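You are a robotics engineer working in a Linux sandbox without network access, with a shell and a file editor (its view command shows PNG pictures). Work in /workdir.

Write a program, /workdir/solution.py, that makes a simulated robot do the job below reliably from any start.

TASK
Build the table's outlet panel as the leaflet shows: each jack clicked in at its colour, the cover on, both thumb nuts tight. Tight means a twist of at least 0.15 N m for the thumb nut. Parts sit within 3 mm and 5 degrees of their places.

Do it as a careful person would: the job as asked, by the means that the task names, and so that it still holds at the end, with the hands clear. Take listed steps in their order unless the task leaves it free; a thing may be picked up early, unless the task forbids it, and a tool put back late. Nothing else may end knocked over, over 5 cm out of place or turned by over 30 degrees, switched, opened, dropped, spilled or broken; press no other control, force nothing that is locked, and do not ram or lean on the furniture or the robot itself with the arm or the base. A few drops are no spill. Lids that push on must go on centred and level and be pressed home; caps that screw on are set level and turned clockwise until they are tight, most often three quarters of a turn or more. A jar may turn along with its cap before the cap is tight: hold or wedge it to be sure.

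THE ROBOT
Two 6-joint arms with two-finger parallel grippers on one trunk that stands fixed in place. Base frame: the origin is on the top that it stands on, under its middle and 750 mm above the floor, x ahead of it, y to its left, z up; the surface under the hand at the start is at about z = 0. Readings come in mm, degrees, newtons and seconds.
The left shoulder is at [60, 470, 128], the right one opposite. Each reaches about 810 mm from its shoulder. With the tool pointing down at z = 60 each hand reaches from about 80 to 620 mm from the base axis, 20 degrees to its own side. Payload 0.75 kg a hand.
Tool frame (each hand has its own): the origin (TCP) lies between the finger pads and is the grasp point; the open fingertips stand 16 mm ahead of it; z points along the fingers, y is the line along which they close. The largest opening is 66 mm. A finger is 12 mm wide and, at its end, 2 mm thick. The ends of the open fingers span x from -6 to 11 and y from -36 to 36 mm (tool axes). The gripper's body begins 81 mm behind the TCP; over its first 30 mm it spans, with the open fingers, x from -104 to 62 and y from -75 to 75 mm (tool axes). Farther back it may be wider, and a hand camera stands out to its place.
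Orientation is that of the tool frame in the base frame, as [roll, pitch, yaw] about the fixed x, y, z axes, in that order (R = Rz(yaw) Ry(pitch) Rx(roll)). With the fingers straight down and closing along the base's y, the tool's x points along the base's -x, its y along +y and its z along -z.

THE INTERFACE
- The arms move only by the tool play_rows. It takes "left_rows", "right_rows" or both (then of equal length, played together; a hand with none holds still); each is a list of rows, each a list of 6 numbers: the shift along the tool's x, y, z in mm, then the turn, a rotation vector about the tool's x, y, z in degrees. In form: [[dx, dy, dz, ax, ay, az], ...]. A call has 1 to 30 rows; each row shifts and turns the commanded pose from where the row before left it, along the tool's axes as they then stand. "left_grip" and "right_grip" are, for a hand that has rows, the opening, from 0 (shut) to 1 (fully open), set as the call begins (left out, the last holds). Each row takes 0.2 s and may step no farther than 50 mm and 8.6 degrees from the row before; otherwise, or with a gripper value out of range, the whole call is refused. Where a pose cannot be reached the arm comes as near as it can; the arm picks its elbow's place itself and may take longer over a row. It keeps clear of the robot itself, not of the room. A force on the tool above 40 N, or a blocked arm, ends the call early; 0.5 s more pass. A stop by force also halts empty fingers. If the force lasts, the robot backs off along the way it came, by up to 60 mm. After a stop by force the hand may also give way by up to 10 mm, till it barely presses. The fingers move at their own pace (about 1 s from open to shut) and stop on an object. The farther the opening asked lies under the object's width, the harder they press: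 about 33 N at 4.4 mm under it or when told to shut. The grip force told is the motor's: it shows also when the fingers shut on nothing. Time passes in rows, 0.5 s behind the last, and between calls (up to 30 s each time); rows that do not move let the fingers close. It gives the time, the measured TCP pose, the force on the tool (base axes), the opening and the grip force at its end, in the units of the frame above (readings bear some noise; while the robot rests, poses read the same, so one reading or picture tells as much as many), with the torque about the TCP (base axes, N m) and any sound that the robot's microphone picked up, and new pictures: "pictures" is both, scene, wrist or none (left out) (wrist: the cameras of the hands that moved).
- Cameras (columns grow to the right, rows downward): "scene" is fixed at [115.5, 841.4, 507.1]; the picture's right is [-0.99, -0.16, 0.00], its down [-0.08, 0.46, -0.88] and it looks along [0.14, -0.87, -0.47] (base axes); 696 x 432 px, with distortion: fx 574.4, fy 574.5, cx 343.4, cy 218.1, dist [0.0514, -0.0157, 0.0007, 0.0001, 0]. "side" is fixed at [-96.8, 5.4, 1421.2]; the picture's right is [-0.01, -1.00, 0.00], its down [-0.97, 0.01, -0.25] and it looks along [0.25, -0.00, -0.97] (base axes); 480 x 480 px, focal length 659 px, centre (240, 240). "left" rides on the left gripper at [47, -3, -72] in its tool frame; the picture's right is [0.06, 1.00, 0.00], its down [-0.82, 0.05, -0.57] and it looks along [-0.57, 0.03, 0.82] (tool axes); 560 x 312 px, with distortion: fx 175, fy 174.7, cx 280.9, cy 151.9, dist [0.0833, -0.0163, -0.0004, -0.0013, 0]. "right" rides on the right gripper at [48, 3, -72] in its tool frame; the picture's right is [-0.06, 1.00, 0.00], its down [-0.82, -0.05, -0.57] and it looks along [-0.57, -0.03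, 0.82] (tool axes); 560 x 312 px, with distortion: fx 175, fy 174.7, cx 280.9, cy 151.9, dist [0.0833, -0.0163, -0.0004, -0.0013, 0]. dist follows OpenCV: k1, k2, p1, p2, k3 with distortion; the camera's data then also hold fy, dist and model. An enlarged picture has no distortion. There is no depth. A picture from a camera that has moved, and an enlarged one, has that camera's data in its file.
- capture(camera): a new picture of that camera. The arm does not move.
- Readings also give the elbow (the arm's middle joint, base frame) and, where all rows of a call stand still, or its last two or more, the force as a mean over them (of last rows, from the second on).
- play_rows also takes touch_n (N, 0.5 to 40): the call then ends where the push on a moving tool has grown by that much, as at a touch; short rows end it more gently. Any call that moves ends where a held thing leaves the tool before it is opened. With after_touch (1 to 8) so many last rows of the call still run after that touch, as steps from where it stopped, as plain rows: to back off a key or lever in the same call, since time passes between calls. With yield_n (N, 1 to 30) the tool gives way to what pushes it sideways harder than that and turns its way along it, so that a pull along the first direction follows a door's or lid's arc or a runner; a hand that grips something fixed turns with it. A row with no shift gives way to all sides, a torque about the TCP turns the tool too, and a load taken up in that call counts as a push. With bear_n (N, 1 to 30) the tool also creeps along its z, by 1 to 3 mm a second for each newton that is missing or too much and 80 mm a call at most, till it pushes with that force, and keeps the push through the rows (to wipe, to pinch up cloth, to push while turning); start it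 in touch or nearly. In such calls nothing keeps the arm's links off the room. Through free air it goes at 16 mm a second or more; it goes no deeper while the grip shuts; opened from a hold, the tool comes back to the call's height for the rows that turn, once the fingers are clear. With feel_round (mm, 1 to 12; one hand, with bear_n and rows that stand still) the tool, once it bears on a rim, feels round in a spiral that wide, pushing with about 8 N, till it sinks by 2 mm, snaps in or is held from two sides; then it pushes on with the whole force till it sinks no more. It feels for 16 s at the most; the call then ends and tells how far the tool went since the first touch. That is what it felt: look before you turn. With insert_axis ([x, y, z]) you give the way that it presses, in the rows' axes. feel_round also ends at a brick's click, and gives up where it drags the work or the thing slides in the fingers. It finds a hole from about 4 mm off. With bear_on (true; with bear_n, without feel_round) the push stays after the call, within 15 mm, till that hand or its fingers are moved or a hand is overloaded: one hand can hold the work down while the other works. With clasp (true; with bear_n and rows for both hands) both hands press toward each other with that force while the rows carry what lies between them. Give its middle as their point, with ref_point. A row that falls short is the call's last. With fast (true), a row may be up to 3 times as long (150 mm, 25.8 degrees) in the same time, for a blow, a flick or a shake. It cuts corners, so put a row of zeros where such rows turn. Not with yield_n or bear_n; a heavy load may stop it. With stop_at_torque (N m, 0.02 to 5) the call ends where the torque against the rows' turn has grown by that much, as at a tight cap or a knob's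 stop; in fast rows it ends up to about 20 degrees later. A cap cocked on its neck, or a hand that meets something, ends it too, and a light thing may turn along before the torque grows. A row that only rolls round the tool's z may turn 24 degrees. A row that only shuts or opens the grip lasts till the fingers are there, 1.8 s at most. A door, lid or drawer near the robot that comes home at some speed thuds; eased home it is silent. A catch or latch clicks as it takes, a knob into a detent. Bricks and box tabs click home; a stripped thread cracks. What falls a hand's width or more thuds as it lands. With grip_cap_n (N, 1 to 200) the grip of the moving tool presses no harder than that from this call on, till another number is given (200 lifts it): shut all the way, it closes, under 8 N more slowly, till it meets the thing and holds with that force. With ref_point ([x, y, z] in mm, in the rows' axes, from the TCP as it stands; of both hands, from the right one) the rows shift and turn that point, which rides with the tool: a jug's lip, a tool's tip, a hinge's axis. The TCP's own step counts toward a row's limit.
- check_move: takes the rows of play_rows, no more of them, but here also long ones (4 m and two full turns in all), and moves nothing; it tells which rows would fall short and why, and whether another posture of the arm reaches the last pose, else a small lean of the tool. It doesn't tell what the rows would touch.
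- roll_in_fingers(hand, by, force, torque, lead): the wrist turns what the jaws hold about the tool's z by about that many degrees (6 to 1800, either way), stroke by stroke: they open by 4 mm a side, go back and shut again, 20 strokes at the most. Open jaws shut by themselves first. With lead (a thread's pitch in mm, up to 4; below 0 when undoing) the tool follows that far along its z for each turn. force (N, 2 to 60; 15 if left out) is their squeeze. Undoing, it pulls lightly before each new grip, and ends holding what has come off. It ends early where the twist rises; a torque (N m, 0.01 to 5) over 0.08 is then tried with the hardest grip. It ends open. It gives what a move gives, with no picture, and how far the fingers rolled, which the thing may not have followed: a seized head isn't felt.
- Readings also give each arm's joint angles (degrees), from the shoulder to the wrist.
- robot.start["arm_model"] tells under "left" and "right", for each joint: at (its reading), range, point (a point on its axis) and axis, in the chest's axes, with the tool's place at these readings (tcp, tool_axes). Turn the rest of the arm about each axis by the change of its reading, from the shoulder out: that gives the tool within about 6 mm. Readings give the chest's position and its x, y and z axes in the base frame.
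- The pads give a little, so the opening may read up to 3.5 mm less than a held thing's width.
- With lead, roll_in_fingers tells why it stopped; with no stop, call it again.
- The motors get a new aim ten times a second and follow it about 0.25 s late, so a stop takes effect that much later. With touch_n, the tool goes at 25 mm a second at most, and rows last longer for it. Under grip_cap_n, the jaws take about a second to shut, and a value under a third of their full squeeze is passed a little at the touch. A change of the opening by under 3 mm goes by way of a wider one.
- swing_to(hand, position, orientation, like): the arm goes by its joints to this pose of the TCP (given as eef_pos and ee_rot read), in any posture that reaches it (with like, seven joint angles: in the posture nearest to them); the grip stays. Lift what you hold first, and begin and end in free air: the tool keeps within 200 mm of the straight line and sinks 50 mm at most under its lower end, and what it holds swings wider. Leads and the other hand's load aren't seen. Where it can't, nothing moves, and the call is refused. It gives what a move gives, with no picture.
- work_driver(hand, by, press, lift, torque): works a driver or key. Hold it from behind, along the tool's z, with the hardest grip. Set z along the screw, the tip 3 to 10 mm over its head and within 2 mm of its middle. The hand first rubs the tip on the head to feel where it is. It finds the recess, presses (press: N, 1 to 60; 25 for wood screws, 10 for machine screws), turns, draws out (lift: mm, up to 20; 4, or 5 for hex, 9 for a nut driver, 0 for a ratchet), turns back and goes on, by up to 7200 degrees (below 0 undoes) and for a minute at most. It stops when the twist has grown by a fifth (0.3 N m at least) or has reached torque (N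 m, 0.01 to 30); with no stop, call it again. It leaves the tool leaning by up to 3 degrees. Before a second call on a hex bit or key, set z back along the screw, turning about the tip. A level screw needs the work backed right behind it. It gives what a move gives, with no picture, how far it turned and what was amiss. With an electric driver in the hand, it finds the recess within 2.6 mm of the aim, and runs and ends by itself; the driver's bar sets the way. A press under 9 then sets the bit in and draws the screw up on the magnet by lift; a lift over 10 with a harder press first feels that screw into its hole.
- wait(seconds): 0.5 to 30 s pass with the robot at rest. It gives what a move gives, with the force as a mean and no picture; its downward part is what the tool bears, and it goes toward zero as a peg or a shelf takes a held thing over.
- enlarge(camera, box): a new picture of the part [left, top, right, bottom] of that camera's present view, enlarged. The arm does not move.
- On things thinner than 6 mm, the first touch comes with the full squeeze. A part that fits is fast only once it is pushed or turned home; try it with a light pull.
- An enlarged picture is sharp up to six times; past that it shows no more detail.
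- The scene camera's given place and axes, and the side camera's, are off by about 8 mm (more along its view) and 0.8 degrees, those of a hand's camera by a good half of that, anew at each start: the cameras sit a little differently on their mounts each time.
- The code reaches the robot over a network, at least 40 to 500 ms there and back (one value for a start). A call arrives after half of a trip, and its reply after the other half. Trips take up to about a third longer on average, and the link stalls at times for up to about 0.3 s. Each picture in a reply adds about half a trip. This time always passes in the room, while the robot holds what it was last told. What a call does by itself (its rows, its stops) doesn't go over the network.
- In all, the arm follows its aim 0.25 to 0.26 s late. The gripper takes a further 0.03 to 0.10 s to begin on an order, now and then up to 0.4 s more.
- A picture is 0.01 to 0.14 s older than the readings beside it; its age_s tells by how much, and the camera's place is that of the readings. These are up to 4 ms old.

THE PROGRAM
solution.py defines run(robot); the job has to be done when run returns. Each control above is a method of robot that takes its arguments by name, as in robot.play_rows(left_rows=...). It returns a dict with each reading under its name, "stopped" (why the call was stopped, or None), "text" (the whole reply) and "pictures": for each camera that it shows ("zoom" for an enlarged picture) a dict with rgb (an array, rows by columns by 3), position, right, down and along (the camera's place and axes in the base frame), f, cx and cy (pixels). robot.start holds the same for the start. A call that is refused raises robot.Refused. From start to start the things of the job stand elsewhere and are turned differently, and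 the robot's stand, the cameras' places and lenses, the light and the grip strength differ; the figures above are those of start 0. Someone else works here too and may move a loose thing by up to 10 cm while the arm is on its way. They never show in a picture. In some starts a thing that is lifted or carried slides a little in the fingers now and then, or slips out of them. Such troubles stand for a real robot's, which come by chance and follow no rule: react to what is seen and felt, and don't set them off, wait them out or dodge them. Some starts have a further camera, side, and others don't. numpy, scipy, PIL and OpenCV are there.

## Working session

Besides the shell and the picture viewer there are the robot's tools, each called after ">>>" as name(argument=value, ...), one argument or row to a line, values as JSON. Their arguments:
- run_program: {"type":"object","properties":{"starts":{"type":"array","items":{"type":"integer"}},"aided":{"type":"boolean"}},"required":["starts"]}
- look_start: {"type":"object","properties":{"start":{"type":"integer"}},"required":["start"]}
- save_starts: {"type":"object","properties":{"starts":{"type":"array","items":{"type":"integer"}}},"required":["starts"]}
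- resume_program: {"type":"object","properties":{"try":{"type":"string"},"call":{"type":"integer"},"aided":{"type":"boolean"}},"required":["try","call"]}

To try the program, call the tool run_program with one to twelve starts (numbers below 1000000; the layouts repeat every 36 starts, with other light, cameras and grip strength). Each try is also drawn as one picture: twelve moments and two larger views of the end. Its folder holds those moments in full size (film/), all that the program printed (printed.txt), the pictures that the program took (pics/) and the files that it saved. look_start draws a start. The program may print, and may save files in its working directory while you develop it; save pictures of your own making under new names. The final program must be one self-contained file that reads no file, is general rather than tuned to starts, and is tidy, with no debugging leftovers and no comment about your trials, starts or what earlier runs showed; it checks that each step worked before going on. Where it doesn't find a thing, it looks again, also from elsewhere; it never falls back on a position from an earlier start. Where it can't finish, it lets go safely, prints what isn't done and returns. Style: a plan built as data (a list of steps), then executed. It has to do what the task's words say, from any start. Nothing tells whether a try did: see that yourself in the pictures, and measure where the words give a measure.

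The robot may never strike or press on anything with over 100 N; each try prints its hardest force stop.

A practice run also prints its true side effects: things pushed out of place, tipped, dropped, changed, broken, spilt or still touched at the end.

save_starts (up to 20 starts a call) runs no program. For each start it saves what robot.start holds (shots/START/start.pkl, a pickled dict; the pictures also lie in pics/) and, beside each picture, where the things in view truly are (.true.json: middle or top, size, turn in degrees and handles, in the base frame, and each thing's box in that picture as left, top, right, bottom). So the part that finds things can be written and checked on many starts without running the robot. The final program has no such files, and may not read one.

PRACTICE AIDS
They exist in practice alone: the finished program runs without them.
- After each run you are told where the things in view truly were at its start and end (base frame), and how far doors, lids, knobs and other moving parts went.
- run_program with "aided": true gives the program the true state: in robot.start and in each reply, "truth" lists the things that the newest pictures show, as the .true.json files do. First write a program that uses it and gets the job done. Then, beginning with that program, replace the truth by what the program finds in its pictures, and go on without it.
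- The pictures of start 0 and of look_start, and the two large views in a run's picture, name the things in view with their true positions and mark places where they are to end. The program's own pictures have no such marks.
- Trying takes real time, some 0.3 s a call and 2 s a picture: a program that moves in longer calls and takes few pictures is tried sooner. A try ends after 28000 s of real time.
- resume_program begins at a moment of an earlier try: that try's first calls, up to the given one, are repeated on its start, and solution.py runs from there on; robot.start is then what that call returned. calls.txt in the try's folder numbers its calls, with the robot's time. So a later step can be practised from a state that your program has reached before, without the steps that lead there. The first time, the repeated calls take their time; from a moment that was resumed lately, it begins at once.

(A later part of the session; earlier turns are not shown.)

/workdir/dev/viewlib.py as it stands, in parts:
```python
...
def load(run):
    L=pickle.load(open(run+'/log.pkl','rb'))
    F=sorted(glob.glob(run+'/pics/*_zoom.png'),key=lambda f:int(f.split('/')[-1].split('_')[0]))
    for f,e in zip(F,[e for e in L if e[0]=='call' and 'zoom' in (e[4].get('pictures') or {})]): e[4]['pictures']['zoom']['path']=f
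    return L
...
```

```bash
cd /workdir; cat src/j_work.py; cat src/e_arm.py
```

```text
# ---------------------------------------------------------------- handling the parts

FIRM_HOLD = (0.5, 0.25, 0.6, 0.4, 0.4, 0.3)
SLIP_LAG = 45.0
SECOND_TIP = 145.0  # the cost of turning a lying thing round and tipping it then


def in_part(spread, hold):
    """A spread given in the tool's axes, about the fingertips, as one in the held part's axes."""
    return spread_of(spread[:3], spread[3:], apply(hold, (FINGER_X, 0, FINGER_TIP - 4)), hold[:3, :3])


class Handler(Bench):
    """Takes parts up and moves them. hold is the tool's pose in the held part's frame."""

    def __init__(self, robot):
        super().__init__(robot)
        self.held = self.grasp = self.gripped = self.hold = self.taken_from = None
        self.dice, self.asked, self.blocked = np.random.default_rng(0), {}, []

    def come_over(self, thing, grasp, height, spread, level=None):
        """Centres the open fingers above the thing; level is the height of what it stands on, where that is known."""
        arm = grasp.arm
        if arm.cramped(thing.T):
            arm.hold_still(3, opening=grasp.opening)
        for _ in range(4):
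            arm.settle_on(raised(thing.T @ grasp.hold, height), 20, opening=grasp.opening)
            view = arm.picture()
            self.expect(view, thing, *spread)
            if level is not None:
                top = thing.shape.size[2]
                thing.T[:3, 3] = view.on_plane(view.pixels(apply(thing.T, (0, 0, top))), level + top) - top * thing.T[:3, 2]
            miss = inv(raised(thing.T @ grasp.hold, height)) @ arm.tool
            note("over", step_of(miss))
            if norm(miss[:2, 3]) < (1.5 if level is None else 0.7) and norm(turn_of(miss[:3, :3])) < 2:
                break

    def touch_down(self, thing, grasp):
        """The height of what the thing stands on, felt with the open fingers."""
        arm = grasp.arm
        for depth in (1, 4, 7):
            T = raised(thing.T @ grasp.hold, -depth)
            arm.must(arm.move(T, 4))
            if arm.tool[2, 3] > T[2, 3] + 3:
                break
        level = apply(arm.tool, (FINGER_X, 0, FINGER_TIP))[2]
        note("level", level, thing.T[2, 3], arm.reply[arm.hand + "_force"])
        if level > TRAY_FLOOR + 3.5:
            raise Trouble(f"the fingers met something beside the {thing.name}")
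        return level

    def pick(self, thing, grasp):
        arm, top = grasp.arm, corners_of(thing.shape, thing.T)[:, 2].max()
        rough, fine = (4, 3), (1.5, 1)
        if thing.name == "cover":
            end = min((apply(thing.T, (x, 0, top)) for x in (-150, 150)), key=lambda p: arm.bearing(p)[1])
            self.expect(self.look_at(end, 190, arm), thing, 4, 1)
            rough, fine = (1, 0.5), (0.5, 0.3)
        self.use(arm)
        over = top + 8 - apply(thing.T @ grasp.hold, (FINGER_X, 0, FINGER_TIP))[2]
        arm.travel(arm.joints_for(raised(thing.T @ grasp.hold, over + 43)), opening=grasp.opening + 20, may_fall_short=True)
        self.expect(arm.picture(WIDE_BOX), thing, *rough)
        self.come_over(thing, grasp, over, fine)
        if thing.name == "nut" and thing.upright and lean_of(grasp.hold) > 175 and not thing.askew and thing.T[2, 3] < 12:
            self.come_over(thing, grasp, over, fine, self.touch_down(thing, grasp))
        stopped = arm.move(thing.T @ grasp.hold, 5)
        self.blocked += [arm.tool] * bool(stopped)
        arm.must(stopped)
        arm.hold_still(1, opening=0)
        arm.hold_still(2)
        off = step_of(inv(thing.T @ grasp.hold) @ arm.tool)
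        note("shut", arm.opening, grasp.width, off)
        if thing.askew or not grasp.square:
            grasp = grasp._replace(width=max(arm.opening + 1, thing.shape.size.min()))
        if abs(arm.opening + 1 - grasp.width) > 3.5:
            raise Trouble(f"the fingers did not close on the {thing.name}")
        self.held, self.grasp, self.taken_from, thing.askew = thing, grasp, thing.T, False
        self.gripped = self.hold = grasp.hold @ step(off * (1, 0, 1, 0, 1, 0))

    def hover(self, T, height):
        """Carries the held thing over T, and finds from two pictures how it sits in the fingers."""
        arm, thing = self.grasp.arm, self.held
        depth = self.hold[2, 3] if thing.upright else 30
        arm.travel(arm.joints_for(raised(T @ self.hold, height + 32)), TRAVEL_HEIGHT + depth + 5)
        far = arm.picture()
        arm.settle_on(raised(T @ self.hold, height), 20)
        near = arm.picture()
        found = self.feel_hold(near.together_with(far), may_have_slid=True)
        return far, near, found

    def feel_hold(self, view, may_have_slid=False):
        """Updates the hold from a view; returns how well that shows the thing."""
        arm, thing = self.grasp.arm, self.held
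        prior, slide = arm.tool @ inv(self.gripped), KINDS[thing.name].slide
        T, found, _ = fit(view, thing.shape, prior, in_part(np.minimum(FIRM_HOLD, slide), self.gripped), searches=0)
        if may_have_slid:
            slid, better, _ = fit(view, thing.shape, prior, in_part(slide, self.gripped), searches=3)
            note("  wide", "%.2f %.2f" % (found, better), step_of(inv(prior) @ slid))
            if better > found + 0.02:
                T, found, self.gripped = slid, better, inv(slid) @ arm.tool
        if found > 0.5:
            self.hold, thing.T = inv(T) @ arm.tool, T
        note("  hold", "%.2f" % found, step_of(inv(self.gripped) @ self.hold))
        return found

    def let_go(self, play=7):
        arm, thing = self.grasp.arm, self.held
        thing.T, self.held = thing.T if thing.fitted else arm.tool @ inv(self.hold), None
        arm.ease()
        arm.hold_still(3, opening=self.grasp.width + play)
        arm.must(arm.lift())

    def set_down(self, T):
        arm, thing = self.grasp.arm, self.held
        self.hover(T, 14)
        arm.must(arm.move(raised(T @ self.hold, -4), 3))
        note("set", step_of(inv(T) @ arm.tool @ inv(self.hold)))
        self.let_go(14)
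        thing.T = pose((*thing.T[:2, 3], T[2, 3]), T[:3, :3])

    def spots(self, thing):
        """Clear places on the table, those first that both arms reach well."""
        room = self.room(thing)
        ring = np.array([(r * np.cos(a), r * np.sin(a), 4) for r in (0, 15) for a in np.arange(0, 6, 1.0)])
        disc = np.array([(x, y, 2) for x in range(-32, 33, 3) for y in range(-32, 33, 3) if np.hypot(x, y) < 33])
        spots = []
        for x in range(110, 500, 20):
            for y in range(-200, 201, 20):
                gap = min(room.gap(ring + (x, y, 0) + (0, 0, 12)), self.leaflet.foot - x - 30)
                if gap > 25 and room.gap(ring + (x, y, 0)) > 9:
                    reach = max(arm.bearing((x, y))[1] for arm in self.arms)
                    spots.append((reach - 2 * min(gap, 34) + max(0, 170 - np.hypot(x, y)), x, y))
        for _, x, y in sorted(spots):
            if self.clutter(disc + (x, y, 0)) < 0.02:
                yield x, y

    def permits(self, grasp, place):
        """Whether the robot would let the hand come down on a thing at this place."""
        T = place @ grasp.hold
        question = (grasp.arm, T.round(1).tobytes(), round(grasp.opening))
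        if grasp.arm.cramped(T) and question not in self.asked:
            self.use(grasp.arm)
            self.asked[question] = grasp.arm.keeps_clear(T, (80, 55, 30, -2), grasp.opening)
        return self.asked.get(question, True)

    def best_from(self, T, choices, goals, room):
        return best_route(choices, goals, room, lambda grasp: self.permits(grasp, T))

    def choices(self, thing, room, fitting):
        """The unblocked grasps of a resting thing: low ones avoid rims, and after a failure their order is shuffled."""
        found = []
        for grasp in grasps(self.arms, thing, thing.T, room, fitting):
            T = thing.T @ grasp.hold
            if any(norm(T[:2, 3] - B[:2, 3]) < 15 and abs(T[:3, 1] @ B[:3, 1]) > 0.9 for B in self.blocked):
                continue
            tips = apply(T, [(FINGER_X + x, side * (grasp.opening / 2 + y), FINGER_TIP)
                             for x, y, side in product((-4, 0, 4), (0, 2, 4), (-1, 1))])
            rims = 150 * self.clutter(tips) if tips[:, 2].mean() < TRAY_FLOOR + 6 else 0
            found.append(grasp._replace(cost=grasp.cost + rims + self.dice.uniform(0, 8) * self.tries))
        return [grasp._replace(cost=grasp.cost - 4 * self.tries) for grasp in sorted(found, key=lambda grasp: grasp.cost)]

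    def stops(self, thing, T, x, y):
        """The poses at this spot that are a quarter turn nearer to upright than T, or upright as well."""
        ways = [rest for rest, _ in rests(thing.name, True)][1:3] if lean_of(T) > 135 else [np.eye(4)]
        return [flat(x, y, 0, yaw) @ way for yaw, way in product(range(0, 360, 30), ways)]

    def onward(self, thing, stop, goals, room):
        """The cost of going on from a stop: to a goal if the thing stands upright there, else by tipping it."""
        if lean_of(stop) < 30:
            return best_route(grasps(self.arms, thing, stop, room, True), goals, room)[0]
        tipped = self.stops(thing, stop, *Thing(thing.name, stop).middle[:2])
        cost = 45 + best_route(grasps(self.arms, thing, stop, room, False), tipped, room)[0]
        if thing.overturned:
            return cost + SECOND_TIP if lean_of(stop) > 135 else min(cost, SECOND_TIP)
        return cost

    def way_out(self, thing, room):
        """The (cost, grasp, place) by which a thing is dragged out from an arm's foot, or in from far off."""
        bearing, distance = min((arm.bearing(thing.middle) for arm in self.arms), key=lambda polar: polar[1])
        stroke = -60 if distance > FAR_OFF else 45
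        places = [pose(stroke * about_z(bearing + aside)[:, 0]) @ thing.T for aside in (0, 25, -25, 50, -50)]
        places = [T for T in places if room.gap(corners_of(thing.shape, raised(T, 3))) > 3]
        places.sort(key=lambda T: self.clutter(apply(T, thing.shape.points) * (1, 1, 0)) > 0.03)
        return self.best_from(thing.T, skew_grasps(self.arms, thing, room), places[:1], room)

    def route(self, thing, goals, moves):
        """The next (grasp, place, whether that is one of the goals) on the way of a thing that was moved so often."""
        room, best = self.room(thing), (np.inf, None, None, False)
        if thing.upright and (thing.name == "cover" or not thing.askew):
            best = self.best_from(thing.T, self.choices(thing, room, True), goals, room) + (True,)
        if best[0] < {"barrier": 130, "cover": 1e6}.get(thing.name, 45):
            return best[1:]
        choices = (thing.name == "nut" and thing.upright and self.choices(thing, room, True)) or self.choices(thing, room, False)
        as_it_rests, unsure = inv(underside(thing.shape, thing.T)), thing.askew and not thing.upright
        for count, (x, y) in zip(range(24 * bool(choices)), self.spots(thing)):
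            stops = [(15 + 100 * unsure, stop) for stop in self.stops(thing, thing.T, x, y)]
            stops += [(15 + 30 * moves, flat(x, y, 0, yaw) @ as_it_rests) for yaw in range(0, 360, 30) if not thing.upright]
            for toll, stop in stops:
                if best_route(choices, [stop], room)[0] + toll + lean_of(stop) / 2 < best[0]:
                    cost, grasp, _ = self.best_from(thing.T, choices, [stop], room)
                    cost += toll + self.onward(thing, stop, goals, room) if grasp else 0
                    best = (cost, grasp, stop, False) if cost < best[0] else best
            if (best[0] < 70 and not best[3]) or (count >= 5 and best[1]):
                break
        return best[1:] if best[1] else self.way_out(thing, room)[1:] + (False,)

    def make_room(self, thing):
        """Moves the loose thing that stands nearest to this one out of the way."""
        def gap(other):
            return norm(apply(other.T, other.shape.points)[:, :2] - thing.middle[:2]).min()

        for other in sorted((t for t in self.things if t is not thing and not t.fitted and gap(t) < 55), key=gap):
            room = self.room(other)
            if other.name == "cover":
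                stops = [flat(x, y, 0, yaw_of(other.T) + yaw)
                         for x, y, yaw in product(range(150, 320, 15), (-60, 0, 60), (0, -12, 12))]
                feet = [apply(stop, other.shape.points[::3]) * (1, 1, 0) + (0, 0, 12) for stop in stops]
                stops = [stop for _, stop in sorted(((self.clutter(foot[::9]), stop) for stop, foot in zip(stops, feet)
                         if room.gap(foot) > 8 and norm(foot - thing.middle).min() > 50), key=lambda pair: pair[0])][:6]
            else:
                way = inv(underside(other.shape, other.T))
                stops = [flat(x, y, 0, yaw) @ way for x, y in islice(self.spots(other), 6) for yaw in range(0, 360, 45)]
            _, grasp, stop = self.best_from(other.T, self.choices(other, room, other.upright), stops, room)
            note("ROOM", other.name, gap(other), grasp is not None)
            if grasp:
                self.pick(other, grasp)
                grasp.arm.must(grasp.arm.lift())
                return self.set_down(stop)
        raise Trouble(f"there is no way to take the {thing.name}")

    def fetch(self, thing, base, seat):
        """Takes the thing up in the way that suits its seat; returns the seat as turned."""
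        for moves in range(8):
            self.shift_panel(levelled(self.chassis.T))
            if not thing.ends_known:
                self.tell_ends(thing)
            lay, was_askew = not thing.upright, thing.askew
            grasp, goal, last = self.route(thing, [base.T @ seat @ flat(0, 0, 0, a) for a in KINDS[thing.name].turns], moves)
            if grasp is None:
                self.blocked = []
                self.make_room(thing)
                self.find_again(thing)
                continue
            note("ROUTE", thing.name, grasp.arm.hand, round(lean_of(thing.T @ grasp.hold) - 180), grasp.width, round(grasp.cost), last, goal[:2, 3], "lean", round(lean_of(thing.T)), round(lean_of(goal)), "" if grasp.square else "SKEW")
            self.pick(thing, grasp)
            if grasp.square:
                grasp.arm.must(grasp.arm.lift())
                if last:
                    return inv(base.T) @ goal
                self.set_down(goal)
            else:
                grasp.arm.must(grasp.arm.move(pose(goal[:3, 3] - self.taken_from[:3, 3]) @ grasp.arm.tool_at(grasp.arm.wish), 4))
                self.let_go(14)
            if not grasp.square or was_askew or (lay and thing.upright):
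                self.find_again(thing)
        raise Trouble(f"the {thing.name} could not be brought within reach")

    def free_hand(self):
        """Puts down what the working hand still holds, and lifts the hand clear."""
        arm, thing = self.busy, self.held
        arm.hold_still(2)
        arm.lose_aim()
        loose = thing and not thing.fitted
        if loose:
            thing.T = arm.tool @ inv(self.hold)
< truncated 49 characters >th / 2:
            arm.must(arm.lift())
            room, grasp = self.room(thing), self.grasp._replace(hold=self.hold, cost=0)
            ways = (np.eye(4), inv(underside(thing.shape, self.taken_from)))
            stops = [flat(x, y, 0, yaw) @ way
                     for (x, y), yaw, way in product(islice(self.spots(thing), 4), range(0, 360, 45), ways)]
            stop = None if thing.name == "cover" else best_route([grasp], stops, room)[2]
            self.set_down(self.taken_from if stop is None else stop)
        else:
            if loose and thing.name != "cover":
                back = (self.taken_from - thing.T)[:3, 3] * (1, 1, 0)
                thing.T = pose(back * SLIP_LAG / max(norm(back), SLIP_LAG)) @ thing.T
            self.held = None
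            arm.hold_still(3, opening=arm.opening + 7)
            arm.must(arm.lift())
# ---------------------------------------------------------------- moving an arm

FULL_OPENING = 66.0
NEAR_BOX = (130, 25, 430, 192)
WIDE_BOX = (130, 0, 430, 167)
FAR_BOX = (80, 0, 480, 223)
SIGHT_LINE = 12.0
STRAIGHTEST = 34.0
TRAVEL_HEIGHT = 75.0
OUT_OF_REACH = "out of reach"
RUN_UP = np.array([0.5, 0, 0, 0.9, 0, 0.9])


class Trouble(Exception):
    """A step did not work out."""


@lru_cache(maxsize=64)
def hand_points(opening):
    """Points on the fingers, open this far, on the gripper's body, its camera and the wrist."""
    points = [(FINGER_X + x * (5.5 + 0.235 * back), side * (opening / 2 + out * (1.5 + 0.36 * back)), FINGER_TIP - back)
              for back in (0, 5, 10, 16, 22, 30, 40, 55, 70) for x in (-1, -0.3, 0.3, 1) for side in (-1, 1) for out in (0, 1)]
    points += product(np.linspace(-104, 62, 9), np.linspace(-75, 75, 7), (-81, -111))
    points += product((35, 50, 66), (-22, 0, 22), (-68,))
    points += product((-40, 0, 40), (-40, 0, 40), (-150, -200))
    return np.array(points)


class Leaflet:
    """The space that the leaflet's stand may take up: it leans back from a foot beyond the panel and the parts."""

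    def __init__(self):
        self.foot, self.middle, self.half_width = 485.0, -60.0, 340.0

    def narrow_down(self, chassis, things):
        self.middle, self.half_width = chassis[1, 3], 290.0
        before_it = [thing.T[0, 3] + 40 for thing in things if abs(thing.T[1, 3] - self.middle) < 150]
        self.foot = max(self.foot, chassis[0, 3] + 88, *before_it)

    def clear_of(self, point):
        return point[0] < self.foot + 20 or abs(point[1] - self.middle) > self.half_width - 80

    def depth(self, tool):
        """How far the hand at this pose reaches into that space."""
        x, y, z = apply(tool, OPEN_HAND).T
        return np.minimum.reduce([x - self.foot - 0.58 * z, self.half_width - abs(y - self.middle), 275 - z]).max()


OPEN_HAND = hand_points(FULL_OPENING)


@lru_cache(maxsize=8)
def error_moves(shoulder, errors):
    """An arm's errors are six joint offsets, a small move of its tool, and one of its foot; these, and their inverses."""
    foot, tip = pose(shoulder) @ step(np.r_[errors[12:], 0]) @ inv(pose(shoulder)), step(errors[6:12])
    return foot, tip, inv(foot), inv(tip)


class Arm:
    """One arm with its camera. Poses are those of the real fingers; q holds the angles that are read."""

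    def __init__(self, robot, hand, leaflet):
        self.robot, self.hand, self.leaflet, self.kin = robot, hand, leaflet, Kinematics(robot.start, hand)
        self.heard, self.balances = "", []
        self.read(robot.start)
        picture = robot.start["pictures"][hand]
        axes = Rotation.from_matrix(np.c_[picture["right"], picture["down"], picture["along"]])
        self.mount = inv(self.kin.tool(self.q)) @ pose(picture["position"], axes.as_matrix())
        self.errors = np.zeros(17)
        self.aim, self.wish, self.way, self.trim = self.q.copy(), self.q.copy(), np.ones(6), np.zeros(6)
        self.synced, self.fresh, self.rows_played = False, True, 0

    def read(self, reply):
        self.reply = reply
        R = Rotation.from_euler("xyz", reply[self.hand + "_ee_rot"], degrees=True).as_matrix()
        self.q = self.kin.joints(pose(reply[self.hand + "_eef_pos"], R))
        self.opening = reply[self.hand + "_opening"]
        self.heard += str(reply.get("heard") or "")
        return reply

    def tool_at(self, q, errors=None):
        errors = self.errors if errors is None else errors
        foot, tip, _, _ = error_moves(tuple(self.kin.shoulder), tuple(errors))
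        return foot @ self.kin.tool(q + errors[:6]) @ tip

    @property
    def tool(self):
        return self.tool_at(self.q)

    def joints_for(self, T, roll=0.0):
        _, _, foot_back, tip_back = error_moves(tuple(self.kin.shoulder), tuple(self.errors))
        return self.kin.joints(foot_back @ T @ tip_back, roll + self.errors[5]) - self.errors[:6]

    def reaches(self, q):
        return bool(q[2] > STRAIGHTEST and np.all(q > self.kin.low + 5) and np.all(q < self.kin.high - 5))

    def cramped(self, T):
        return norm(self.kin.shoulder[:2] - T[:2, 3]) < 280 or norm(T[:2, 3]) < 145

    def keeps_clear(self, T, heights=(0,), opening=None):
        """Asks the robot whether it would let the hand come down through these heights over T without meeting itself."""
        if not self.cramped(T):
            return True
        if opening is not None and abs(self.opening - opening) > 2:
            self.hold_still(1, opening=opening)
        nearer = min(self.kin.shoulder[:2] - T[:2, 3], -T[:2, 3], key=norm)
        goals = [self.joints_for(pose((*(5 * nearer / norm(nearer)), height)) @ T) for height in heights]
        if np.isnan(goals).any():
            return False
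        stops = [self.kin.tool(q) for q in [self.aim] + self.between(self.aim, self.above(goals[0], 150), 250) + goals]
        rows = [step_of(inv(A) @ B).tolist() for A, B in zip(stops, stops[1:])]
        return "fall short" not in self.robot.check_move(**{self.hand + "_rows": rows})["text"]

    def may_go(self, T):
        return self.reaches(self.joints_for(T)) and self.leaflet.depth(T) < 5 and self.keeps_clear(T)

    def bearing(self, point):
        x, y = np.asarray(point[:2]) - self.kin.shoulder[:2]
        return np.degrees(np.arctan2(y, x)), np.hypot(x, y)

    def facing(self, point, distance, heading=None, slant=0):
        """Joint angles from which the camera sees the point above the fingers, as steeply as it can."""
        sight, outward = about_y(-SIGHT_LINE)[:, 2], self.bearing(point)[0]
        for lean in range(slant, 60, 5):
            R = turn(-lean * about_z(outward)[:, 1]) @ down(outward if heading is None else heading, SIGHT_LINE)
            T = pose(point - R @ (self.mount[:3, 3] + distance * sight), R)
            if self.may_go(T):
                return self.joints_for(T)
        return None

    def lag(self, q, way):
        """How far the aim must lead each joint, against friction and weight, when it goes this way."""
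        out = norm((self.kin.tool(q) @ [0, 0, -self.kin.hand, 1])[:2] - self.kin.shoulder[:2])
        weight = np.array([0, 0.15 - 0.0025 * out, -0.46, 0, -0.035, 0])
        friction = np.array([0.12, 0.0015 * out - 0.05, 0.34, 0.18, 0.185, 0.15])
        return self.trim + weight + way * friction

    def between(self, a, b, pace):
        """Joint angles on the way from a to b, round the shoulder, pace millimetres apart."""
        A, B = self.kin.tool(a), self.kin.tool(b)
        rounds = [(T[0, 3] - self.kin.shoulder[0]) + 1j * (T[1, 3] - self.kin.shoulder[1]) for T in (A, B)]
        swing = np.angle(rounds[1] / rounds[0])
        length = max(norm(B[:3, 3] - A[:3, 3]), abs(swing) * np.abs(rounds).max(),
                     5.5 * abs(b[5] - a[5] - (b[0] - a[0])), 5.5 * norm(turn_of(A[:3, :3].T @ B[:3, :3])))
        path = []
        for s in np.linspace(0, 1, int(length / pace) + 2)[1:-1]:
            at = (abs(rounds[0]) + s * (abs(rounds[1]) - abs(rounds[0]))) * np.exp(1j * (np.angle(rounds[0]) + s * swing))
            z = (1 - s) * about_z(np.degrees(s * swing)) @ A[:3, 2] + s * about_z(np.degrees((s - 1) * swing)) @ B[:3, 2]
            x = np.cross([0, 1, 0], z)
            R = np.c_[x / norm(x), np.cross(z, x) / norm(x) / norm(z), z / norm(z)]
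            q = self.kin.joints(pose((*(self.kin.shoulder[:2] + (at.real, at.imag)), A[2, 3] + s * (B[2, 3] - A[2, 3])), R))
            plain = a + s * (b - a)
            path.append(plain if np.isnan(q).any() else np.r_[q[:5], plain[5]])
        return path + [b]

    def follow(self, *legs, opening=None, **options):
        """Plays legs of (joint angles, pace), with the aim led ahead of the joints' friction."""
        rows = []
        for goal, pace in legs:
            if np.isnan(goal).any():
                raise Trouble("a pose is out of reach")
        for goal, pace in legs:
            for q in self.between(self.wish, goal, pace):
                self.way = np.where(abs(q - self.wish) > 1e-3, np.sign(q - self.wish), self.way)
                aim = np.clip(q + self.lag(q, self.way), self.kin.low + 0.3, self.kin.high - 0.3)
                whole = step_of(inv(self.kin.tool(self.aim)) @ self.kin.tool(aim))
                parts = int(max(norm(whole[:3]) / 48, norm(whole[3:]) / 8.3)) + 1
                stops = [self.kin.tool(s) for s in np.linspace(self.aim, aim, parts + 1)]
                rows += [step_of(inv(A) @ B).tolist() for A, B in zip(stops, stops[1:])]
                self.aim, self.wish = aim, q
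        if opening is not None:
            options[self.hand + "_grip"] = float(np.clip(opening / FULL_OPENING, 0, 1))
        self.rows_played += len(rows)
        for first in range(0, len(rows), 30):
            reply = self.read(self.robot.play_rows(**{self.hand + "_rows": rows[first:first + 30]}, **options))
            if reply["stopped"] or OUT_OF_REACH in reply["text"]:
                self.lose_aim()
                return reply["stopped"] or OUT_OF_REACH
        return None

    def hold_still(self, rows=1, opening=None, **options):
        if opening is not None:
            options[self.hand + "_grip"] = float(np.clip(opening / FULL_OPENING, 0, 1))
        return self.read(self.robot.play_rows(**{self.hand + "_rows": [[0.0] * 6] * rows}, **options))

    def drawn_in(self, T, pull):
        return pose(-pull * about_z(self.bearing(T[:3, 3])[0])[:, 0]) @ T

    def above(self, q, level):
        """Joint angles with the tool at least this high, drawn in toward the shoulder where it must be."""
        T = self.tool_at(q)
        if T[2, 3] >= level:
            return q
        for pull in range(0, 100, 10):
            high = self.joints_for(self.drawn_in(raised(T, level - T[2, 3]), pull), q[5])
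            if high[2] > STRAIGHTEST - 6:
                break
        return high

    def within(self, q, radius):
        """Joint angles with the tool no farther than this from the shoulder."""
        T = self.tool_at(q)
        return self.joints_for(self.drawn_in(T, max(self.bearing(T[:3, 3])[1] - radius, 0)), q[5])

    def detour(self, a, b):
        """The stops, nearer to the shoulder, that keep the way from a to b off the leaflet."""
        def depth(path):
            return max(self.leaflet.depth(self.tool_at(q)) for q in path)

        stops = []
        for radius in range(500, 250, -40) if np.isfinite([a, b]).all() else ():
            if depth(self.between(*(stops or (a, b)), 40)) < max(depth((a, b)) + 3, -20):
                break
            stops = [self.within(q, radius) for q in (a, b)]
        return stops

    def travel(self, q, level=TRAVEL_HEIGHT + FINGER_TIP + 10, opening=None, may_fall_short=False):
        """Up, across and down; close round the shoulder if the robot's own body bars the way."""
        for barred in (False, True):
            up, over = self.above(self.wish, level), self.above(q, level)
            stops = [self.within(end, 230) for end in (up, over)] if barred else self.detour(up, over)
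            legs = [(up, 30)] + [(stop, 45) for stop in stops] + [(over, 45), (q, 30)]
            if not self.synced or self.rows_played > 60:
                stopped = self.follow(legs.pop(0))
                self.must(stopped != OUT_OF_REACH and stopped)
                self.sync()
            stopped = self.follow(*legs, opening=opening)
            if stopped != OUT_OF_REACH or norm((self.tool - self.tool_at(q))[:2, 3]) < 60:
                break
        self.must(not (may_fall_short and stopped == OUT_OF_REACH) and stopped)

    def settle_on(self, T, run, opening=None):
        """Comes straight down on T with every joint arriving as it did the time before, and learns from the miss."""
        goal, top, start = (self.joints_for(raised(T, rise), self.wish[5]) for rise in (0, run, run + 12))
        now = self.tool_at(self.wish)
        rise = self.joints_for(raised(now, max(0, T[2, 3] + run - now[2, 3])), self.wish[5])
        self.must(self.follow((rise, 15), (start - RUN_UP, 20), (top, 5), (goal, 8), opening=opening))
        if self.tool[2, 3] - T[2, 3] < 7:
            self.trim += (1.0 if self.fresh else 0.6) * np.clip(goal - self.q, -1.5, 1.5)
            self.fresh = False

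    def move(self, T, pace=8, **options):
        return self.follow((self.joints_for(T, self.wish[5]), pace), **options)

    def ease(self):
        """Aims at where the tool is, so that it neither pushes nor pulls."""
        self.wish, self.way = self.q.copy(), np.zeros(6)
        self.follow((self.q, 5))

    def lift(self):
        """Straight up from where the tool is, slowly at first."""
        slow = self.above(self.q, self.tool[2, 3] + 20)
        return self.follow((slow, 5), (self.above(self.q, self.tool[2, 3] + 50), 15))

    def must(self, stopped):
        if stopped:
            raise Trouble(f"the {self.hand} arm was stopped: {stopped}")

    def park(self):
        self.travel(self.joints_for(pose(self.kin.shoulder + (280, 0, 60), down(0))), opening=FULL_OPENING, may_fall_short=True)

    def lose_aim(self):
        self.aim, self.wish, self.synced = self.q.copy(), self.q.copy(), False

    def sync(self):
        """Tells the robot the aim outright, after calls that moved it by themselves."""
        T = self.kin.tool(self.aim)
        self.read(self.robot.swing_to(hand=self.hand, position=T[:3, 3].tolist(), like=self.reply[self.hand + "_joint angles"],
                                      orientation=Rotation.from_matrix(T[:3, :3]).as_euler("xyz", degrees=True).tolist()))
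        self.synced, self.fresh, self.rows_played, self.trim = True, True, 0, np.zeros(6)

    def picture(self, box=NEAR_BOX):
        reply = self.robot.enlarge(camera=self.hand, box=[float(b) for b in box])
        self.heard += str(reply.get("heard") or "")
        self.balances.append(white_balance(reply["pictures"]["zoom"]["rgb"]))
        picture = dict(reply["pictures"]["zoom"], balance=np.median(self.balances[:40], 0))
        return View(picture, self.tool @ self.mount, [(fingers(self.opening), self.tool)])
```

```bash
cd /workdir; for r in 031_start49 031_start55 032_start49 032_start55; do echo == $r; grep -A12 DRAW runs/$r/notes.txt | grep -E "DRAW|shut|panel|TROUBLE" | head -8; done; sed -n 248,262p runs/037_start71/calls.txt | cut -c1-700; cat dev/logger.py; cat dev/raw.py; ls runs/037_start71
```

```text
== 031_start49
1056 1576 DRAW -10 9.0
1056 1576 TROUBLE the stud is out of reach
1063 1588 panel ['0.77', '0.77'] [ 0.6  0.5 -0.5  0.4 -0.2 -0.1]
1066 1594 DRAW -10 9.0
1066 1594 TROUBLE the stud is out of reach
1073 1603 panel ['0.77', '0.78'] [-0.2  0.   0.7  0.6 -0.3 -0. ]
1076 1609 DRAW -10 9.0
1076 1609 TROUBLE the stud is out of reach
== 031_start55
1147 1638 DRAW -26 12.0
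1147 1638 TROUBLE the stud is out of reach
1154 1648 panel ['0.79', '0.79'] [ 0.8  0.3 -0.6  1.2 -0.4 -0.2]
1156 1653 DRAW -26 12.0
1156 1653 TROUBLE the stud is out of reach
1163 1661 panel ['0.76', '0.77'] [ 0.2  0.1  0.3  0.5 -0.3  0. ]
1165 1667 DRAW -26 12.0
1165 1667 TROUBLE the stud is out of reach
== 032_start49
420 690 DRAW -10 9.0
431 707 shut 50.1 51.0 [-0.4  0.   1.2 -0.2  0.1 -0.1]
439 721 panel ['0.19', '0.87'] [ 3.  24.2  0.4  0.2  0.2 -8.6]
== 032_start55
397 614 DRAW -26 12.0
408 630 shut 50.0 51.0 [ 0.8 -0.3  0.7 -0.1  0.2 -0.3]
416 644 panel ['0.23', '0.84'] [  5.6  26.5  -0.1   0.5   0.4 -10.9]
248 444.5 s play_rows
249 444.9 s enlarge
250 447.1 s play_rows
251 449.0 s play_rows
252 450.3 s play_rows
253 454.8 s play_rows
254 455.9 s play_rows
255 457.4 s play_rows
256 459.8 s play_rows
257 460.9 s play_rows
258 461.9 s swing_to
259 465.6 s play_rows
260 466.0 s enlarge
261 477.0 s play_rows
262 478.1 s play_rows
import pickle, time, traceback, json, glob, os
np.set_printoptions(suppress=True,linewidth=200,precision=1)
LOG=[]; NOTES=[]; PX=[None]
class Proxy:
    def __init__(s,r): s.r=r; s.start=r.start; s.Refused=r.Refused; s.n=0; s.t=0; PX[0]=s
    def __getattr__(s,name):
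        f=getattr(s.r,name)
        def g(**k):
            r=f(**k); s.n+=1; s.t=r.get('time_s',s.t)
            LOG.append(('call',s.n,name,k,{**r,'pictures':{c:{a:b for a,b in p.items() if a!='rgb'} for c,p in (r.get('pictures') or {}).items()}}))
            snd=[(a,b) for a,b in r.items() if 'sound' in a or 'heard' in a or 'micro' in a]+[l for l in r.get('text','').split('\n') if 'click' in l or 'thud' in l or 'crack' in l]
            if r.get('stopped') or snd: note('reply',name,r.get('stopped'),snd)
            return r
        return g
def note(*a):
    NOTES.append('%d %.0f '%(PX[0].n,PX[0].t)+' '.join(('%.1f'%x if isinstance(x,float) else str(x)) for x in a)); open('notes.txt','a').write(NOTES[-1]+'\n')
_fit=fit
def fit(view,shape,prior,spread,others=(),searches=2):
    r=_fit(view,shape,prior,spread,others,searches)
    nm=lambda sh:([n for n,s in SHAPES.items() if s is sh]+[None])[0]
    LOG.append(('fit',PX[0].n,nm(shape),view.camera,prior,r,spread,[(nm(s),T) for s,T in others],[(-2*s.corners[0,4:,1].max(),T) for s,T in view.fingers],searches)); return r
def save(): pickle.dump(LOG,open('log.pkl','wb'))
NAMES={'outlet chassis':'chassis','outlet cover':'cover','barrier':'barrier','end block':'end block','mains module':'mains','fuse module':'fuse','charger module':'charger','video module':'video','blank module':'blank'}
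def start_no(): return int(os.getcwd().split('start')[-1].split('_')[0])
def truth(s):
    th={}
    for f in sorted(glob.glob(f'/workdir/shots/{s%36}/pics/*.true.json'),key=lambda f:'side' not in f):
        for t in json.load(open(f))['things']: th.setdefault((t['name'],tuple(t['centre'])),t)
    out=[]; car=['white carrier','black carrier']; jk=['red jack','yellow jack','blue jack']
    for t in th.values():
        n=NAMES.get(t['name']) or (car.pop(0) if 'carrier' in t['name'] else jk.pop(0))
        out.append((n,flat(*t['centre'][:2],t['foot_top_z'][0],t['yaw']),t['tilt']))
    return out
def dump(b,tag):
    st=dict(n=PX[0].n,place=b.calibration.place,arms=[{k:v for k,v in a.__dict__.items() if k not in('robot','kin','reply','leaflet')} for a in b.arms],things=[(t.name,t.T,t.fitted) for t in b.things],chassis=b.chassis.T,busy=b.arms.index(b.busy) if b.busy else None)
    pickle.dump(st,open('state_%s.pkl'%tag,'wb')); note('state',tag)
def restore(b,path):
    st=pickle.load(open(path,'rb')); b.calibration.place=st['place']
    for a,d in zip(b.arms,st['arms']): a.__dict__.update(d)
    b.things=[]
    for n,T,f in st['things']: b.things.append(Thing(n,T)); b.things[-1].fitted=f
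    b.chassis=Thing('chassis',st['chassis']); b.busy=None if st['busy'] is None else b.arms[st['busy']]
import glob,json,sys,numpy as np,cv2
from PIL import Image
def pics(run):
    out=[]
    for f in sorted(glob.glob('/workdir/runs/%s/pics/*zoom*.json'%run),key=lambda f:int(f.split('/')[-1].split('_')[0])):
        p=json.load(open(f)); p['path']=f[:-5]+'.png'; p['n']=int(f.split('/')[-1].split('_')[0]); out.append(p)
    return out
def px(p,X):
    d=np.array(X,float)-p['position']; z=d@p['along']
    return np.array([p['cx']+p['f']*(d@p['right'])/z,p['cy']+p['f']*(d@p['down'])/z]),z
def sheet(ps,k=3,out='/tmp/a.png'):
    ims=[]
    for p in ps:
        im=(255*(np.array(Image.open(p['path']).convert('RGB'))/255.)**.7).astype(np.uint8)
        im=np.ascontiguousarray(im[:312,:560]); cv2.putText(im,str(p['n']),(5,20),0,.6,(255,255,0),2); ims.append(np.pad(im,((0,312-im.shape[0]),(0,560-im.shape[1]),(0,0))))
    while len(ims)%k: ims.append(ims[0]*0)
    Image.fromarray(np.vstack([np.hstack(ims[i:i+k]) for i in range(0,len(ims),k)])).save(out)
def showing(P,X,m=30):
    return [p for p in P if (lambda uv,z:z>0 and m<uv[0]<560-m and m<uv[1]<312-m)(*px(p,X))]
calls.txt
film
film.png
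log.pkl
notes.txt
pics
printed.txt
solution.py
state_15.pkl
state_cal.pkl
```

```bash
cd /workdir; python3 - <<'P'
import pickle,numpy as np
np.set_printoptions(suppress=True,precision=1,linewidth=200)
for run,a,b in (('037_start71',250,257),('032_start49',429,436),('032_start55',406,413)):
    L=pickle.load(open(f'runs/{run}/log.pkl','rb'))
    print(run)
    for e in L:
        if e[0]=='call' and a<=e[1]<=b:
            k,r=e[3],e[4]
            h='left' if 'left_rows' in k else 'right'
            rows=np.array(k.get(h+'_rows',[[0]*6]))
            print(e[1],h,len(rows),rows.sum(0),r[h+'_eef_pos'],r[h+'_ee_rot'],r[h+'_force'],r[h+'_ft_torque'],r[h+'_opening'],r['stopped'])
P
```

```text
037_start71
250 right 5 [ 1.8 -0.1 25.4  1.5  0.3 -0.3] [383.8, -155.9, 42.7] [-178.4, 1.0, -86.9] [1.2, 1.1, 4.7] [-0.15, 0.3, -0.03] 64.6 None
251 right 1 [0. 0. 0. 0. 0. 0.] [383.3, -156.2, 40.9] [-178.4, 1.0, -86.9] [2.9, 1.5, 4.9] [-0.17, 0.35, -0.02] 49.9 None
252 right 2 [0. 0. 0. 0. 0. 0.] [383.3, -156.2, 40.9] [-178.4, 1.0, -86.9] [1.8, 2.8, 5.5] [-0.13, 0.36, 0.01] 49.9 None
253 right 18 [-2.8 25.9 10.  -1.1 -1.3 -9. ] [380.4, -159.0, 40.3] [-176.8, 3.5, -83.7] [20.7, 12.7, 10.2] [-0.39, 0.36, -0.65] 50.7 None
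254 right 1 [  6.5 -24.2 -14.6   3.1  -1.5   5.8] [380.5, -159.2, 40.5] [-176.8, 3.6, -83.7] [-4.9, -4.2, -2.5] [0.19, -0.29, -0.06] 50.7 None
255 right 3 [0. 0. 0. 0. 0. 0.] [380.7, -159.2, 40.5] [-176.7, 3.6, -83.4] [-1.1, -0.1, -0.5] [0.0, -0.13, 0.02] 58.7 None
256 right 7 [ -3.5  -6.2 -56.4   0.7  -0.5  -0.2] [381.0, -159.8, 87.1] [-177.2, 3.3, -83.4] [0.6, 1.0, -7.5] [0.26, -0.23, -0.02] 58.7 None
257 right 1 [-0.6 -0.6 -9.5 -0.  -0.  -0. ] [381.0, -160.0, 96.1] [-177.3, 3.3, -83.4] [0.4, 1.5, -7.4] [0.23, -0.24, -0.05] 58.7 None
032_start49
429 right 5 [ 2.9 -0.5 25.1 -0.4  0.2  0.3] [356.4, -154.4, 42.7] [-179.9, 1.8, -85.4] [0.4, 1.9, 3.6] [-0.24, 0.24, 0.03] 66.0 None
430 right 1 [0. 0. 0. 0. 0. 0.] [356.1, -154.2, 41.6] [179.9, 1.9, -85.4] [-0.5, -0.3, 6.6] [-0.25, -0.17, 0.02] 50.1 None
431 right 2 [0. 0. 0. 0. 0. 0.] [356.1, -154.2, 41.6] [179.9, 1.9, -85.4] [-1.4, 0.6, 6.3] [-0.2, -0.17, 0.03] 50.1 None
432 right 17 [-1.6 27.6 11.6  1.9 -0.8 -9.5] [352.4, -156.6, 40.4] [-175.1, 4.6, -81.4] [21.6, 16.2, 11.0] [-0.25, 0.62, -0.6] 50.7 None
433 right 1 [  3.2 -24.8 -14.8   3.4  -2.1   5.4] [352.1, -157.3, 40.7] [-175.1, 4.7, -81.5] [-1.8, -2.6, 0.8] [-0.12, 0.11, 0.0] 50.7 None
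434 right 3 [0. 0. 0. 0. 0. 0.] [352.0, -157.0, 40.7] [-175.2, 4.8, -81.4] [-4.4, -4.4, 0.4] [0.0, -0.11, 0.02] 57.7 None
435 right 8 [ -4.7  -7.1 -55.7   0.5  -0.5   0.1] [351.6, -157.9, 87.4] [-175.6, 4.5, -81.3] [0.6, 0.5, -7.6] [0.18, -0.28, -0.03] 57.7 None
436 right 1 [-0.8 -0.8 -9.5 -0.  -0.  -0. ] [351.4, -157.9, 96.6] [-175.6, 4.4, -81.3] [0.2, -0.2, -7.6] [0.23, -0.23, 0.01] 57.7 None
032_start55
406 right 6 [-2.1  1.4 26.6  0.8 -0.1 -0.2] [381.1, -128.0, 44.3] [-177.9, -1.4, 89.2] [2.1, 2.6, 4.3] [-0.28, 0.12, 0.04] 66.2 None
407 right 1 [0. 0. 0. 0. 0. 0.] [381.6, -128.0, 43.9] [-177.8, -1.3, 89.2] [-4.3, -5.2, 3.7] [0.47, -0.11, -0.05] 50.0 None
408 right 2 [0. 0. 0. 0. 0. 0.] [381.5, -128.0, 43.9] [-177.9, -1.3, 89.2] [-4.4, -4.3, 3.2] [0.42, -0.1, -0.03] 50.0 None
409 right 22 [  1.8 -35.   10.6  -2.5   0.7 -12.3] [372.8, -134.2, 41.8] [177.2, -3.6, 95.1] [21.6, 15.0, 7.9] [-0.12, 0.49, -0.61] 51.1 None
410 right 1 [ -7.4  25.9 -14.   -3.    1.9   6.1] [372.9, -134.4, 41.8] [177.2, -3.6, 95.1] [1.3, 0.0, -1.8] [-0.06, 0.13, -0.04] 51.1 None
411 right 3 [0. 0. 0. 0. 0. 0.] [372.9, -134.4, 41.8] [177.2, -3.6, 95.1] [0.6, 1.0, -0.3] [0.09, -0.12, 0.03] 58.2 None
412 right 8 [  4.7   4.7 -56.5  -0.4   0.7  -0.2] [372.0, -135.2, 88.1] [177.7, -3.3, 95.4] [-0.3, 0.1, -7.4] [0.16, -0.19, -0.02] 58.2 None
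413 right 1 [  0.7   0.5 -10.    0.    0.   -0. ] [371.3, -135.3, 97.8] [177.6, -3.5, 95.4] [0.9, 0.6, -7.5] [0.13, -0.27, 0.02] 58.2 None
```

View /workdir/runs/040_start143/film.png

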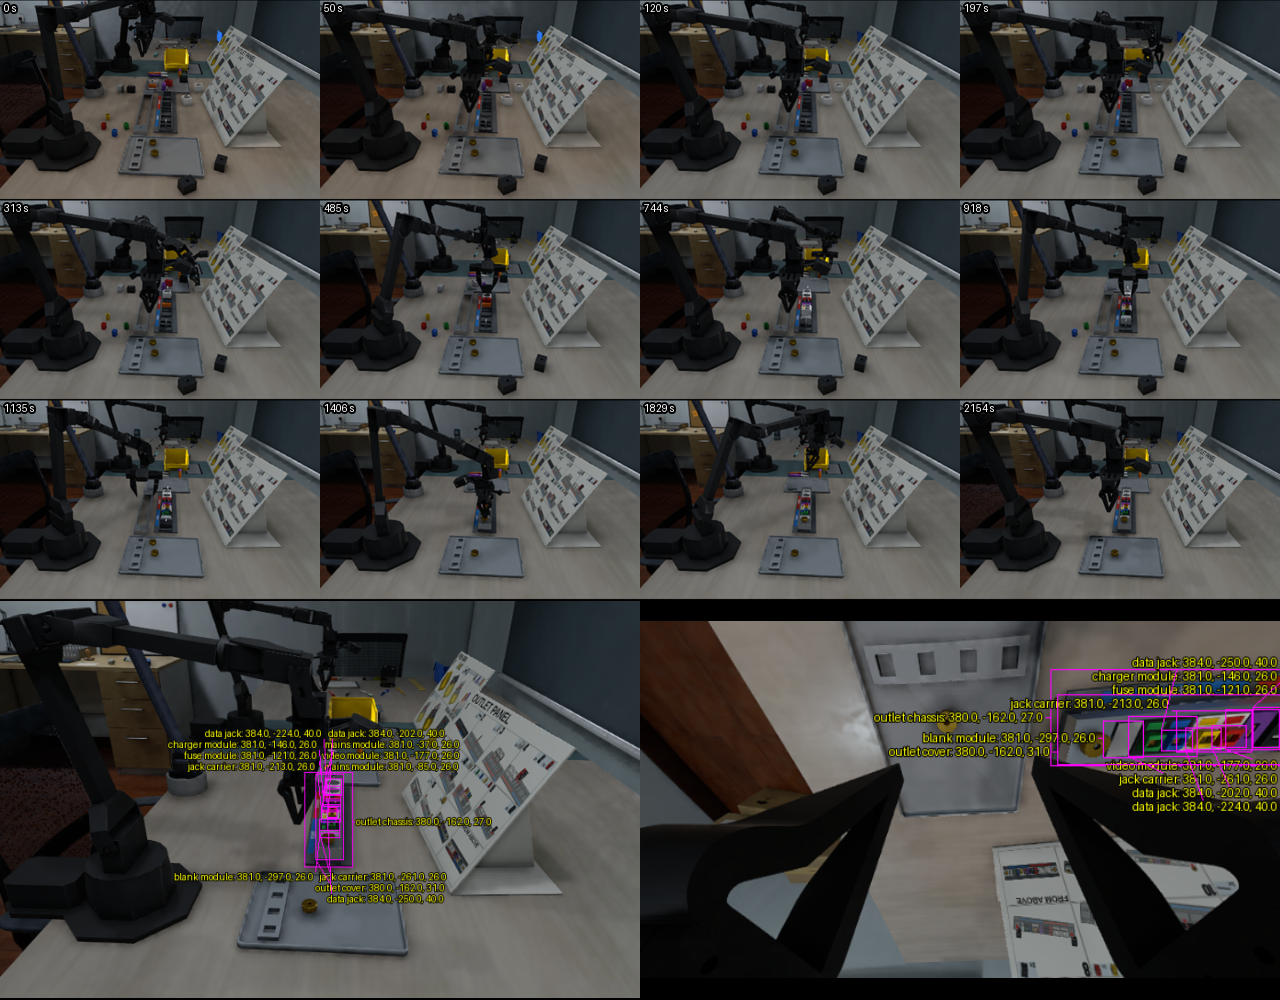

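```bash
cd /workdir; cat src/d_kin.py; cat dev/ds.py; python3 - <<'P'
import json,glob,numpy as np
for s in range(36):
    for f in sorted(glob.glob(f'/workdir/shots/{s}/pics/*.true.json')):
        c=[t for t in json.load(open(f))['things'] if t['name']=='outlet chassis']
        if c:
            t=c[0]; x,y=t['centre'][:2]; a=np.radians(t['yaw'])
            out=[]
            for sg in (1,-1):
                p=np.array([x+sg*168*np.cos(a),y+sg*168*np.sin(a)])
                out.append(round(min(np.hypot(*(p-(60,470))),np.hypot(*(p-(60,-470))))))
            print(s,t['centre'],t['yaw'],out); break
P
```

```text
# ---------------------------------------------------------------- an arm's kinematics

def about_z(angle):
    c, s = np.cos(np.radians(angle)), np.sin(np.radians(angle))
    return np.array([[c, -s, 0], [s, c, 0], [0, 0, 1]])


def about_y(angle):
    c, s = np.cos(np.radians(angle)), np.sin(np.radians(angle))
    return np.array([[c, 0, s], [0, 1, 0], [-s, 0, c]])


def down(heading, tilt=0.0):
    """The tool pointing down, turned by heading about the vertical and leaning about its closing line."""
    return about_z(heading) @ about_y(180 + tilt)


class Kinematics:
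    """Joint angles are counted about the base's z and y axes, with the arm upright at zero."""

    def __init__(self, start, hand):
        model, used = start["arm_model"][hand], [0, 1, 3, 4, 5, 6]
        at, points, axes, ranges = (np.array(model[k], float)[used] for k in ("at", "point", "axis", "range"))
        T, upright = np.eye(4), []
        for angle, point, axis in zip(at, points, axes):
            upright.append(apply(T, point))
            R = turn(-angle * axis / norm(axis))
            T = T @ pose(point - R @ point, R)
        self.shoulder = np.round(upright[1] + start["chest position"])
        self.upper = (upright[2] - upright[1])[[0, 2]]
        self.fore = upright[4][2] - upright[2][2]
        self.hand = apply(T, model["tcp"])[2] - upright[4][2]
        self.low, self.high = ranges.T

    def tool(self, q):
        swing = about_z(q[0])
        upper, fore = swing @ about_y(q[1]), swing @ about_y(q[1] + q[2])
        R = fore @ about_z(q[3]) @ about_y(q[4]) @ about_z(q[5])
        return pose(self.shoulder + upper[:, [0, 2]] @ self.upper + self.fore * fore[:, 2] + self.hand * R[:, 2], R)

    def joints(self, T, roll=0.0):
        """The elbow-up joint angles of a tool pose, with the last one nearest to roll; NaN beyond reach."""
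        wrist = T[:3, 3] - self.hand * T[:3, 2] - self.shoulder
        out, a, b, c = np.hypot(*wrist[:2]), norm(self.upper), self.fore, norm(wrist)
        if not abs(a - b) < c < a + b:
            return np.full(6, np.nan)
        crook = np.arctan2(*self.upper)
        swing, lift, bend = np.degrees([
            np.arctan2(wrist[1], wrist[0]),
            np.arctan2(out, wrist[2]) - np.arccos((a * a + c * c - b * b) / (2 * a * c)) - crook,
            np.arccos((c * c - a * a - b * b) / (2 * a * b)) + crook])
        R = (about_z(swing) @ about_y(lift + bend)).T @ T[:3, :3]
        twist, nod, last = np.degrees([np.arctan2(R[1, 2], R[0, 2]), np.arccos(np.clip(R[2, 2], -1, 1)),
                                       np.arctan2(R[2, 1], -R[2, 0])])
        return np.array([swing, lift, bend, twist, nod, roll + wrap(last - roll)])
from vis import *
import os
cv2.setNumThreads(1)
exec(open('/workdir/src/z_plan.py').read())
_src=open('/workdir/dev/logger.py').read(); exec(_src[_src.index('def restore'):])
def bench(run,tag='cal'):
    s=int(run.split('start')[1]); L=load('/workdir/runs/'+run); C=calls(L)
    class R:
        start=pickle.load(open('/workdir/shots/%d/start.pkl'%(s%36 if s%36<18 else 0),'rb'))
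    b=Fitter(R); restore(b,'/workdir/runs/%s/state_%s.pkl'%(run,tag)); return b,L,C
def view_at(b,C,n):
    m=n
    while 'left_eef_pos' not in C[m][4]: m-=1
    arm=b.arms[C[n][3]['camera']=='right']; arm.read(C[m][4])
    v=View(zoomof(C,n),arm.tool@arm.mount,[(fingers(arm.opening),arm.tool)]); v.n=n; return v
def wide_views(b,C,lo,hi):
    return [view_at(b,C,n) for n in C if lo<=n<=hi and C[n][2]=='enlarge' and tuple(C[n][3]['box'])==tuple(map(float,WIDE_BOX))]
def first_survey(run):
    b,L,C=bench(run); n=int([l for l in open('/workdir/runs/'+run+'/notes.txt') if ' cand ' in l][0].split()[0])
    V=wide_views(b,C,0,n); V=[v for v in V if norm(v.on_plane(v.centre,20)-v.camera[:3,3])>280]
    s=int(run.split('start')[1]); tr=truth(s); off=b.chassis.T[:3,3]-tr[0][1][:3,3]; off[2]=0
    return b,C,V,[(n,pose(off)@T,t) for n,T,t in tr[1:]]
RUNS=['020_start%d'%s for s in range(6)]+['021_start%d'%s for s in range(6,15)]
0 [400.0, -20.0, 27.0] -90.0 [442, 468]
1 [430.0, -27.0, 27.0] -82.0 [481, 479]
2 [390.0, -30.0, 27.0] -86.0 [437, 460]
3 [400.0, -70.0, 27.0] -90.0 [412, 504]
4 [346.0, -70.0, 27.0] -90.0 [368, 469]
5 [430.0, -22.0, 27.0] -91.0 [462, 494]
6 [398.0, -22.0, 27.0] -95.0 [428, 479]
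7 [337.0, -70.0, 27.0] -87.0 [368, 459]
8 [408.0, -22.0, 27.0] -91.0 [444, 478]
9 [349.0, -80.0, 27.0] -92.0 [360, 483]
10 [384.0, -22.0, 27.0] -89.0 [430, 456]
11 [376.0, -32.0, 27.0] -90.0 [416, 460]
12 [401.0, -61.0, 27.0] -90.0 [418, 498]
13 [361.0, -165.0, 27.0] -85.0 [344, 548]
14 [350.0, -70.0, 27.0] -90.0 [371, 472]
15 [409.0, -30.0, 27.0] -89.0 [445, 480]
16 [397.0, -25.0, 27.0] -90.0 [436, 470]
17 [393.0, -14.0, 27.0] -87.0 [447, 453]
32 [389.0, -229.0, 27.0] -92.0 [331, 529]
35 [385.0, -161.0, 27.0] -89.0 [357, 564]
```

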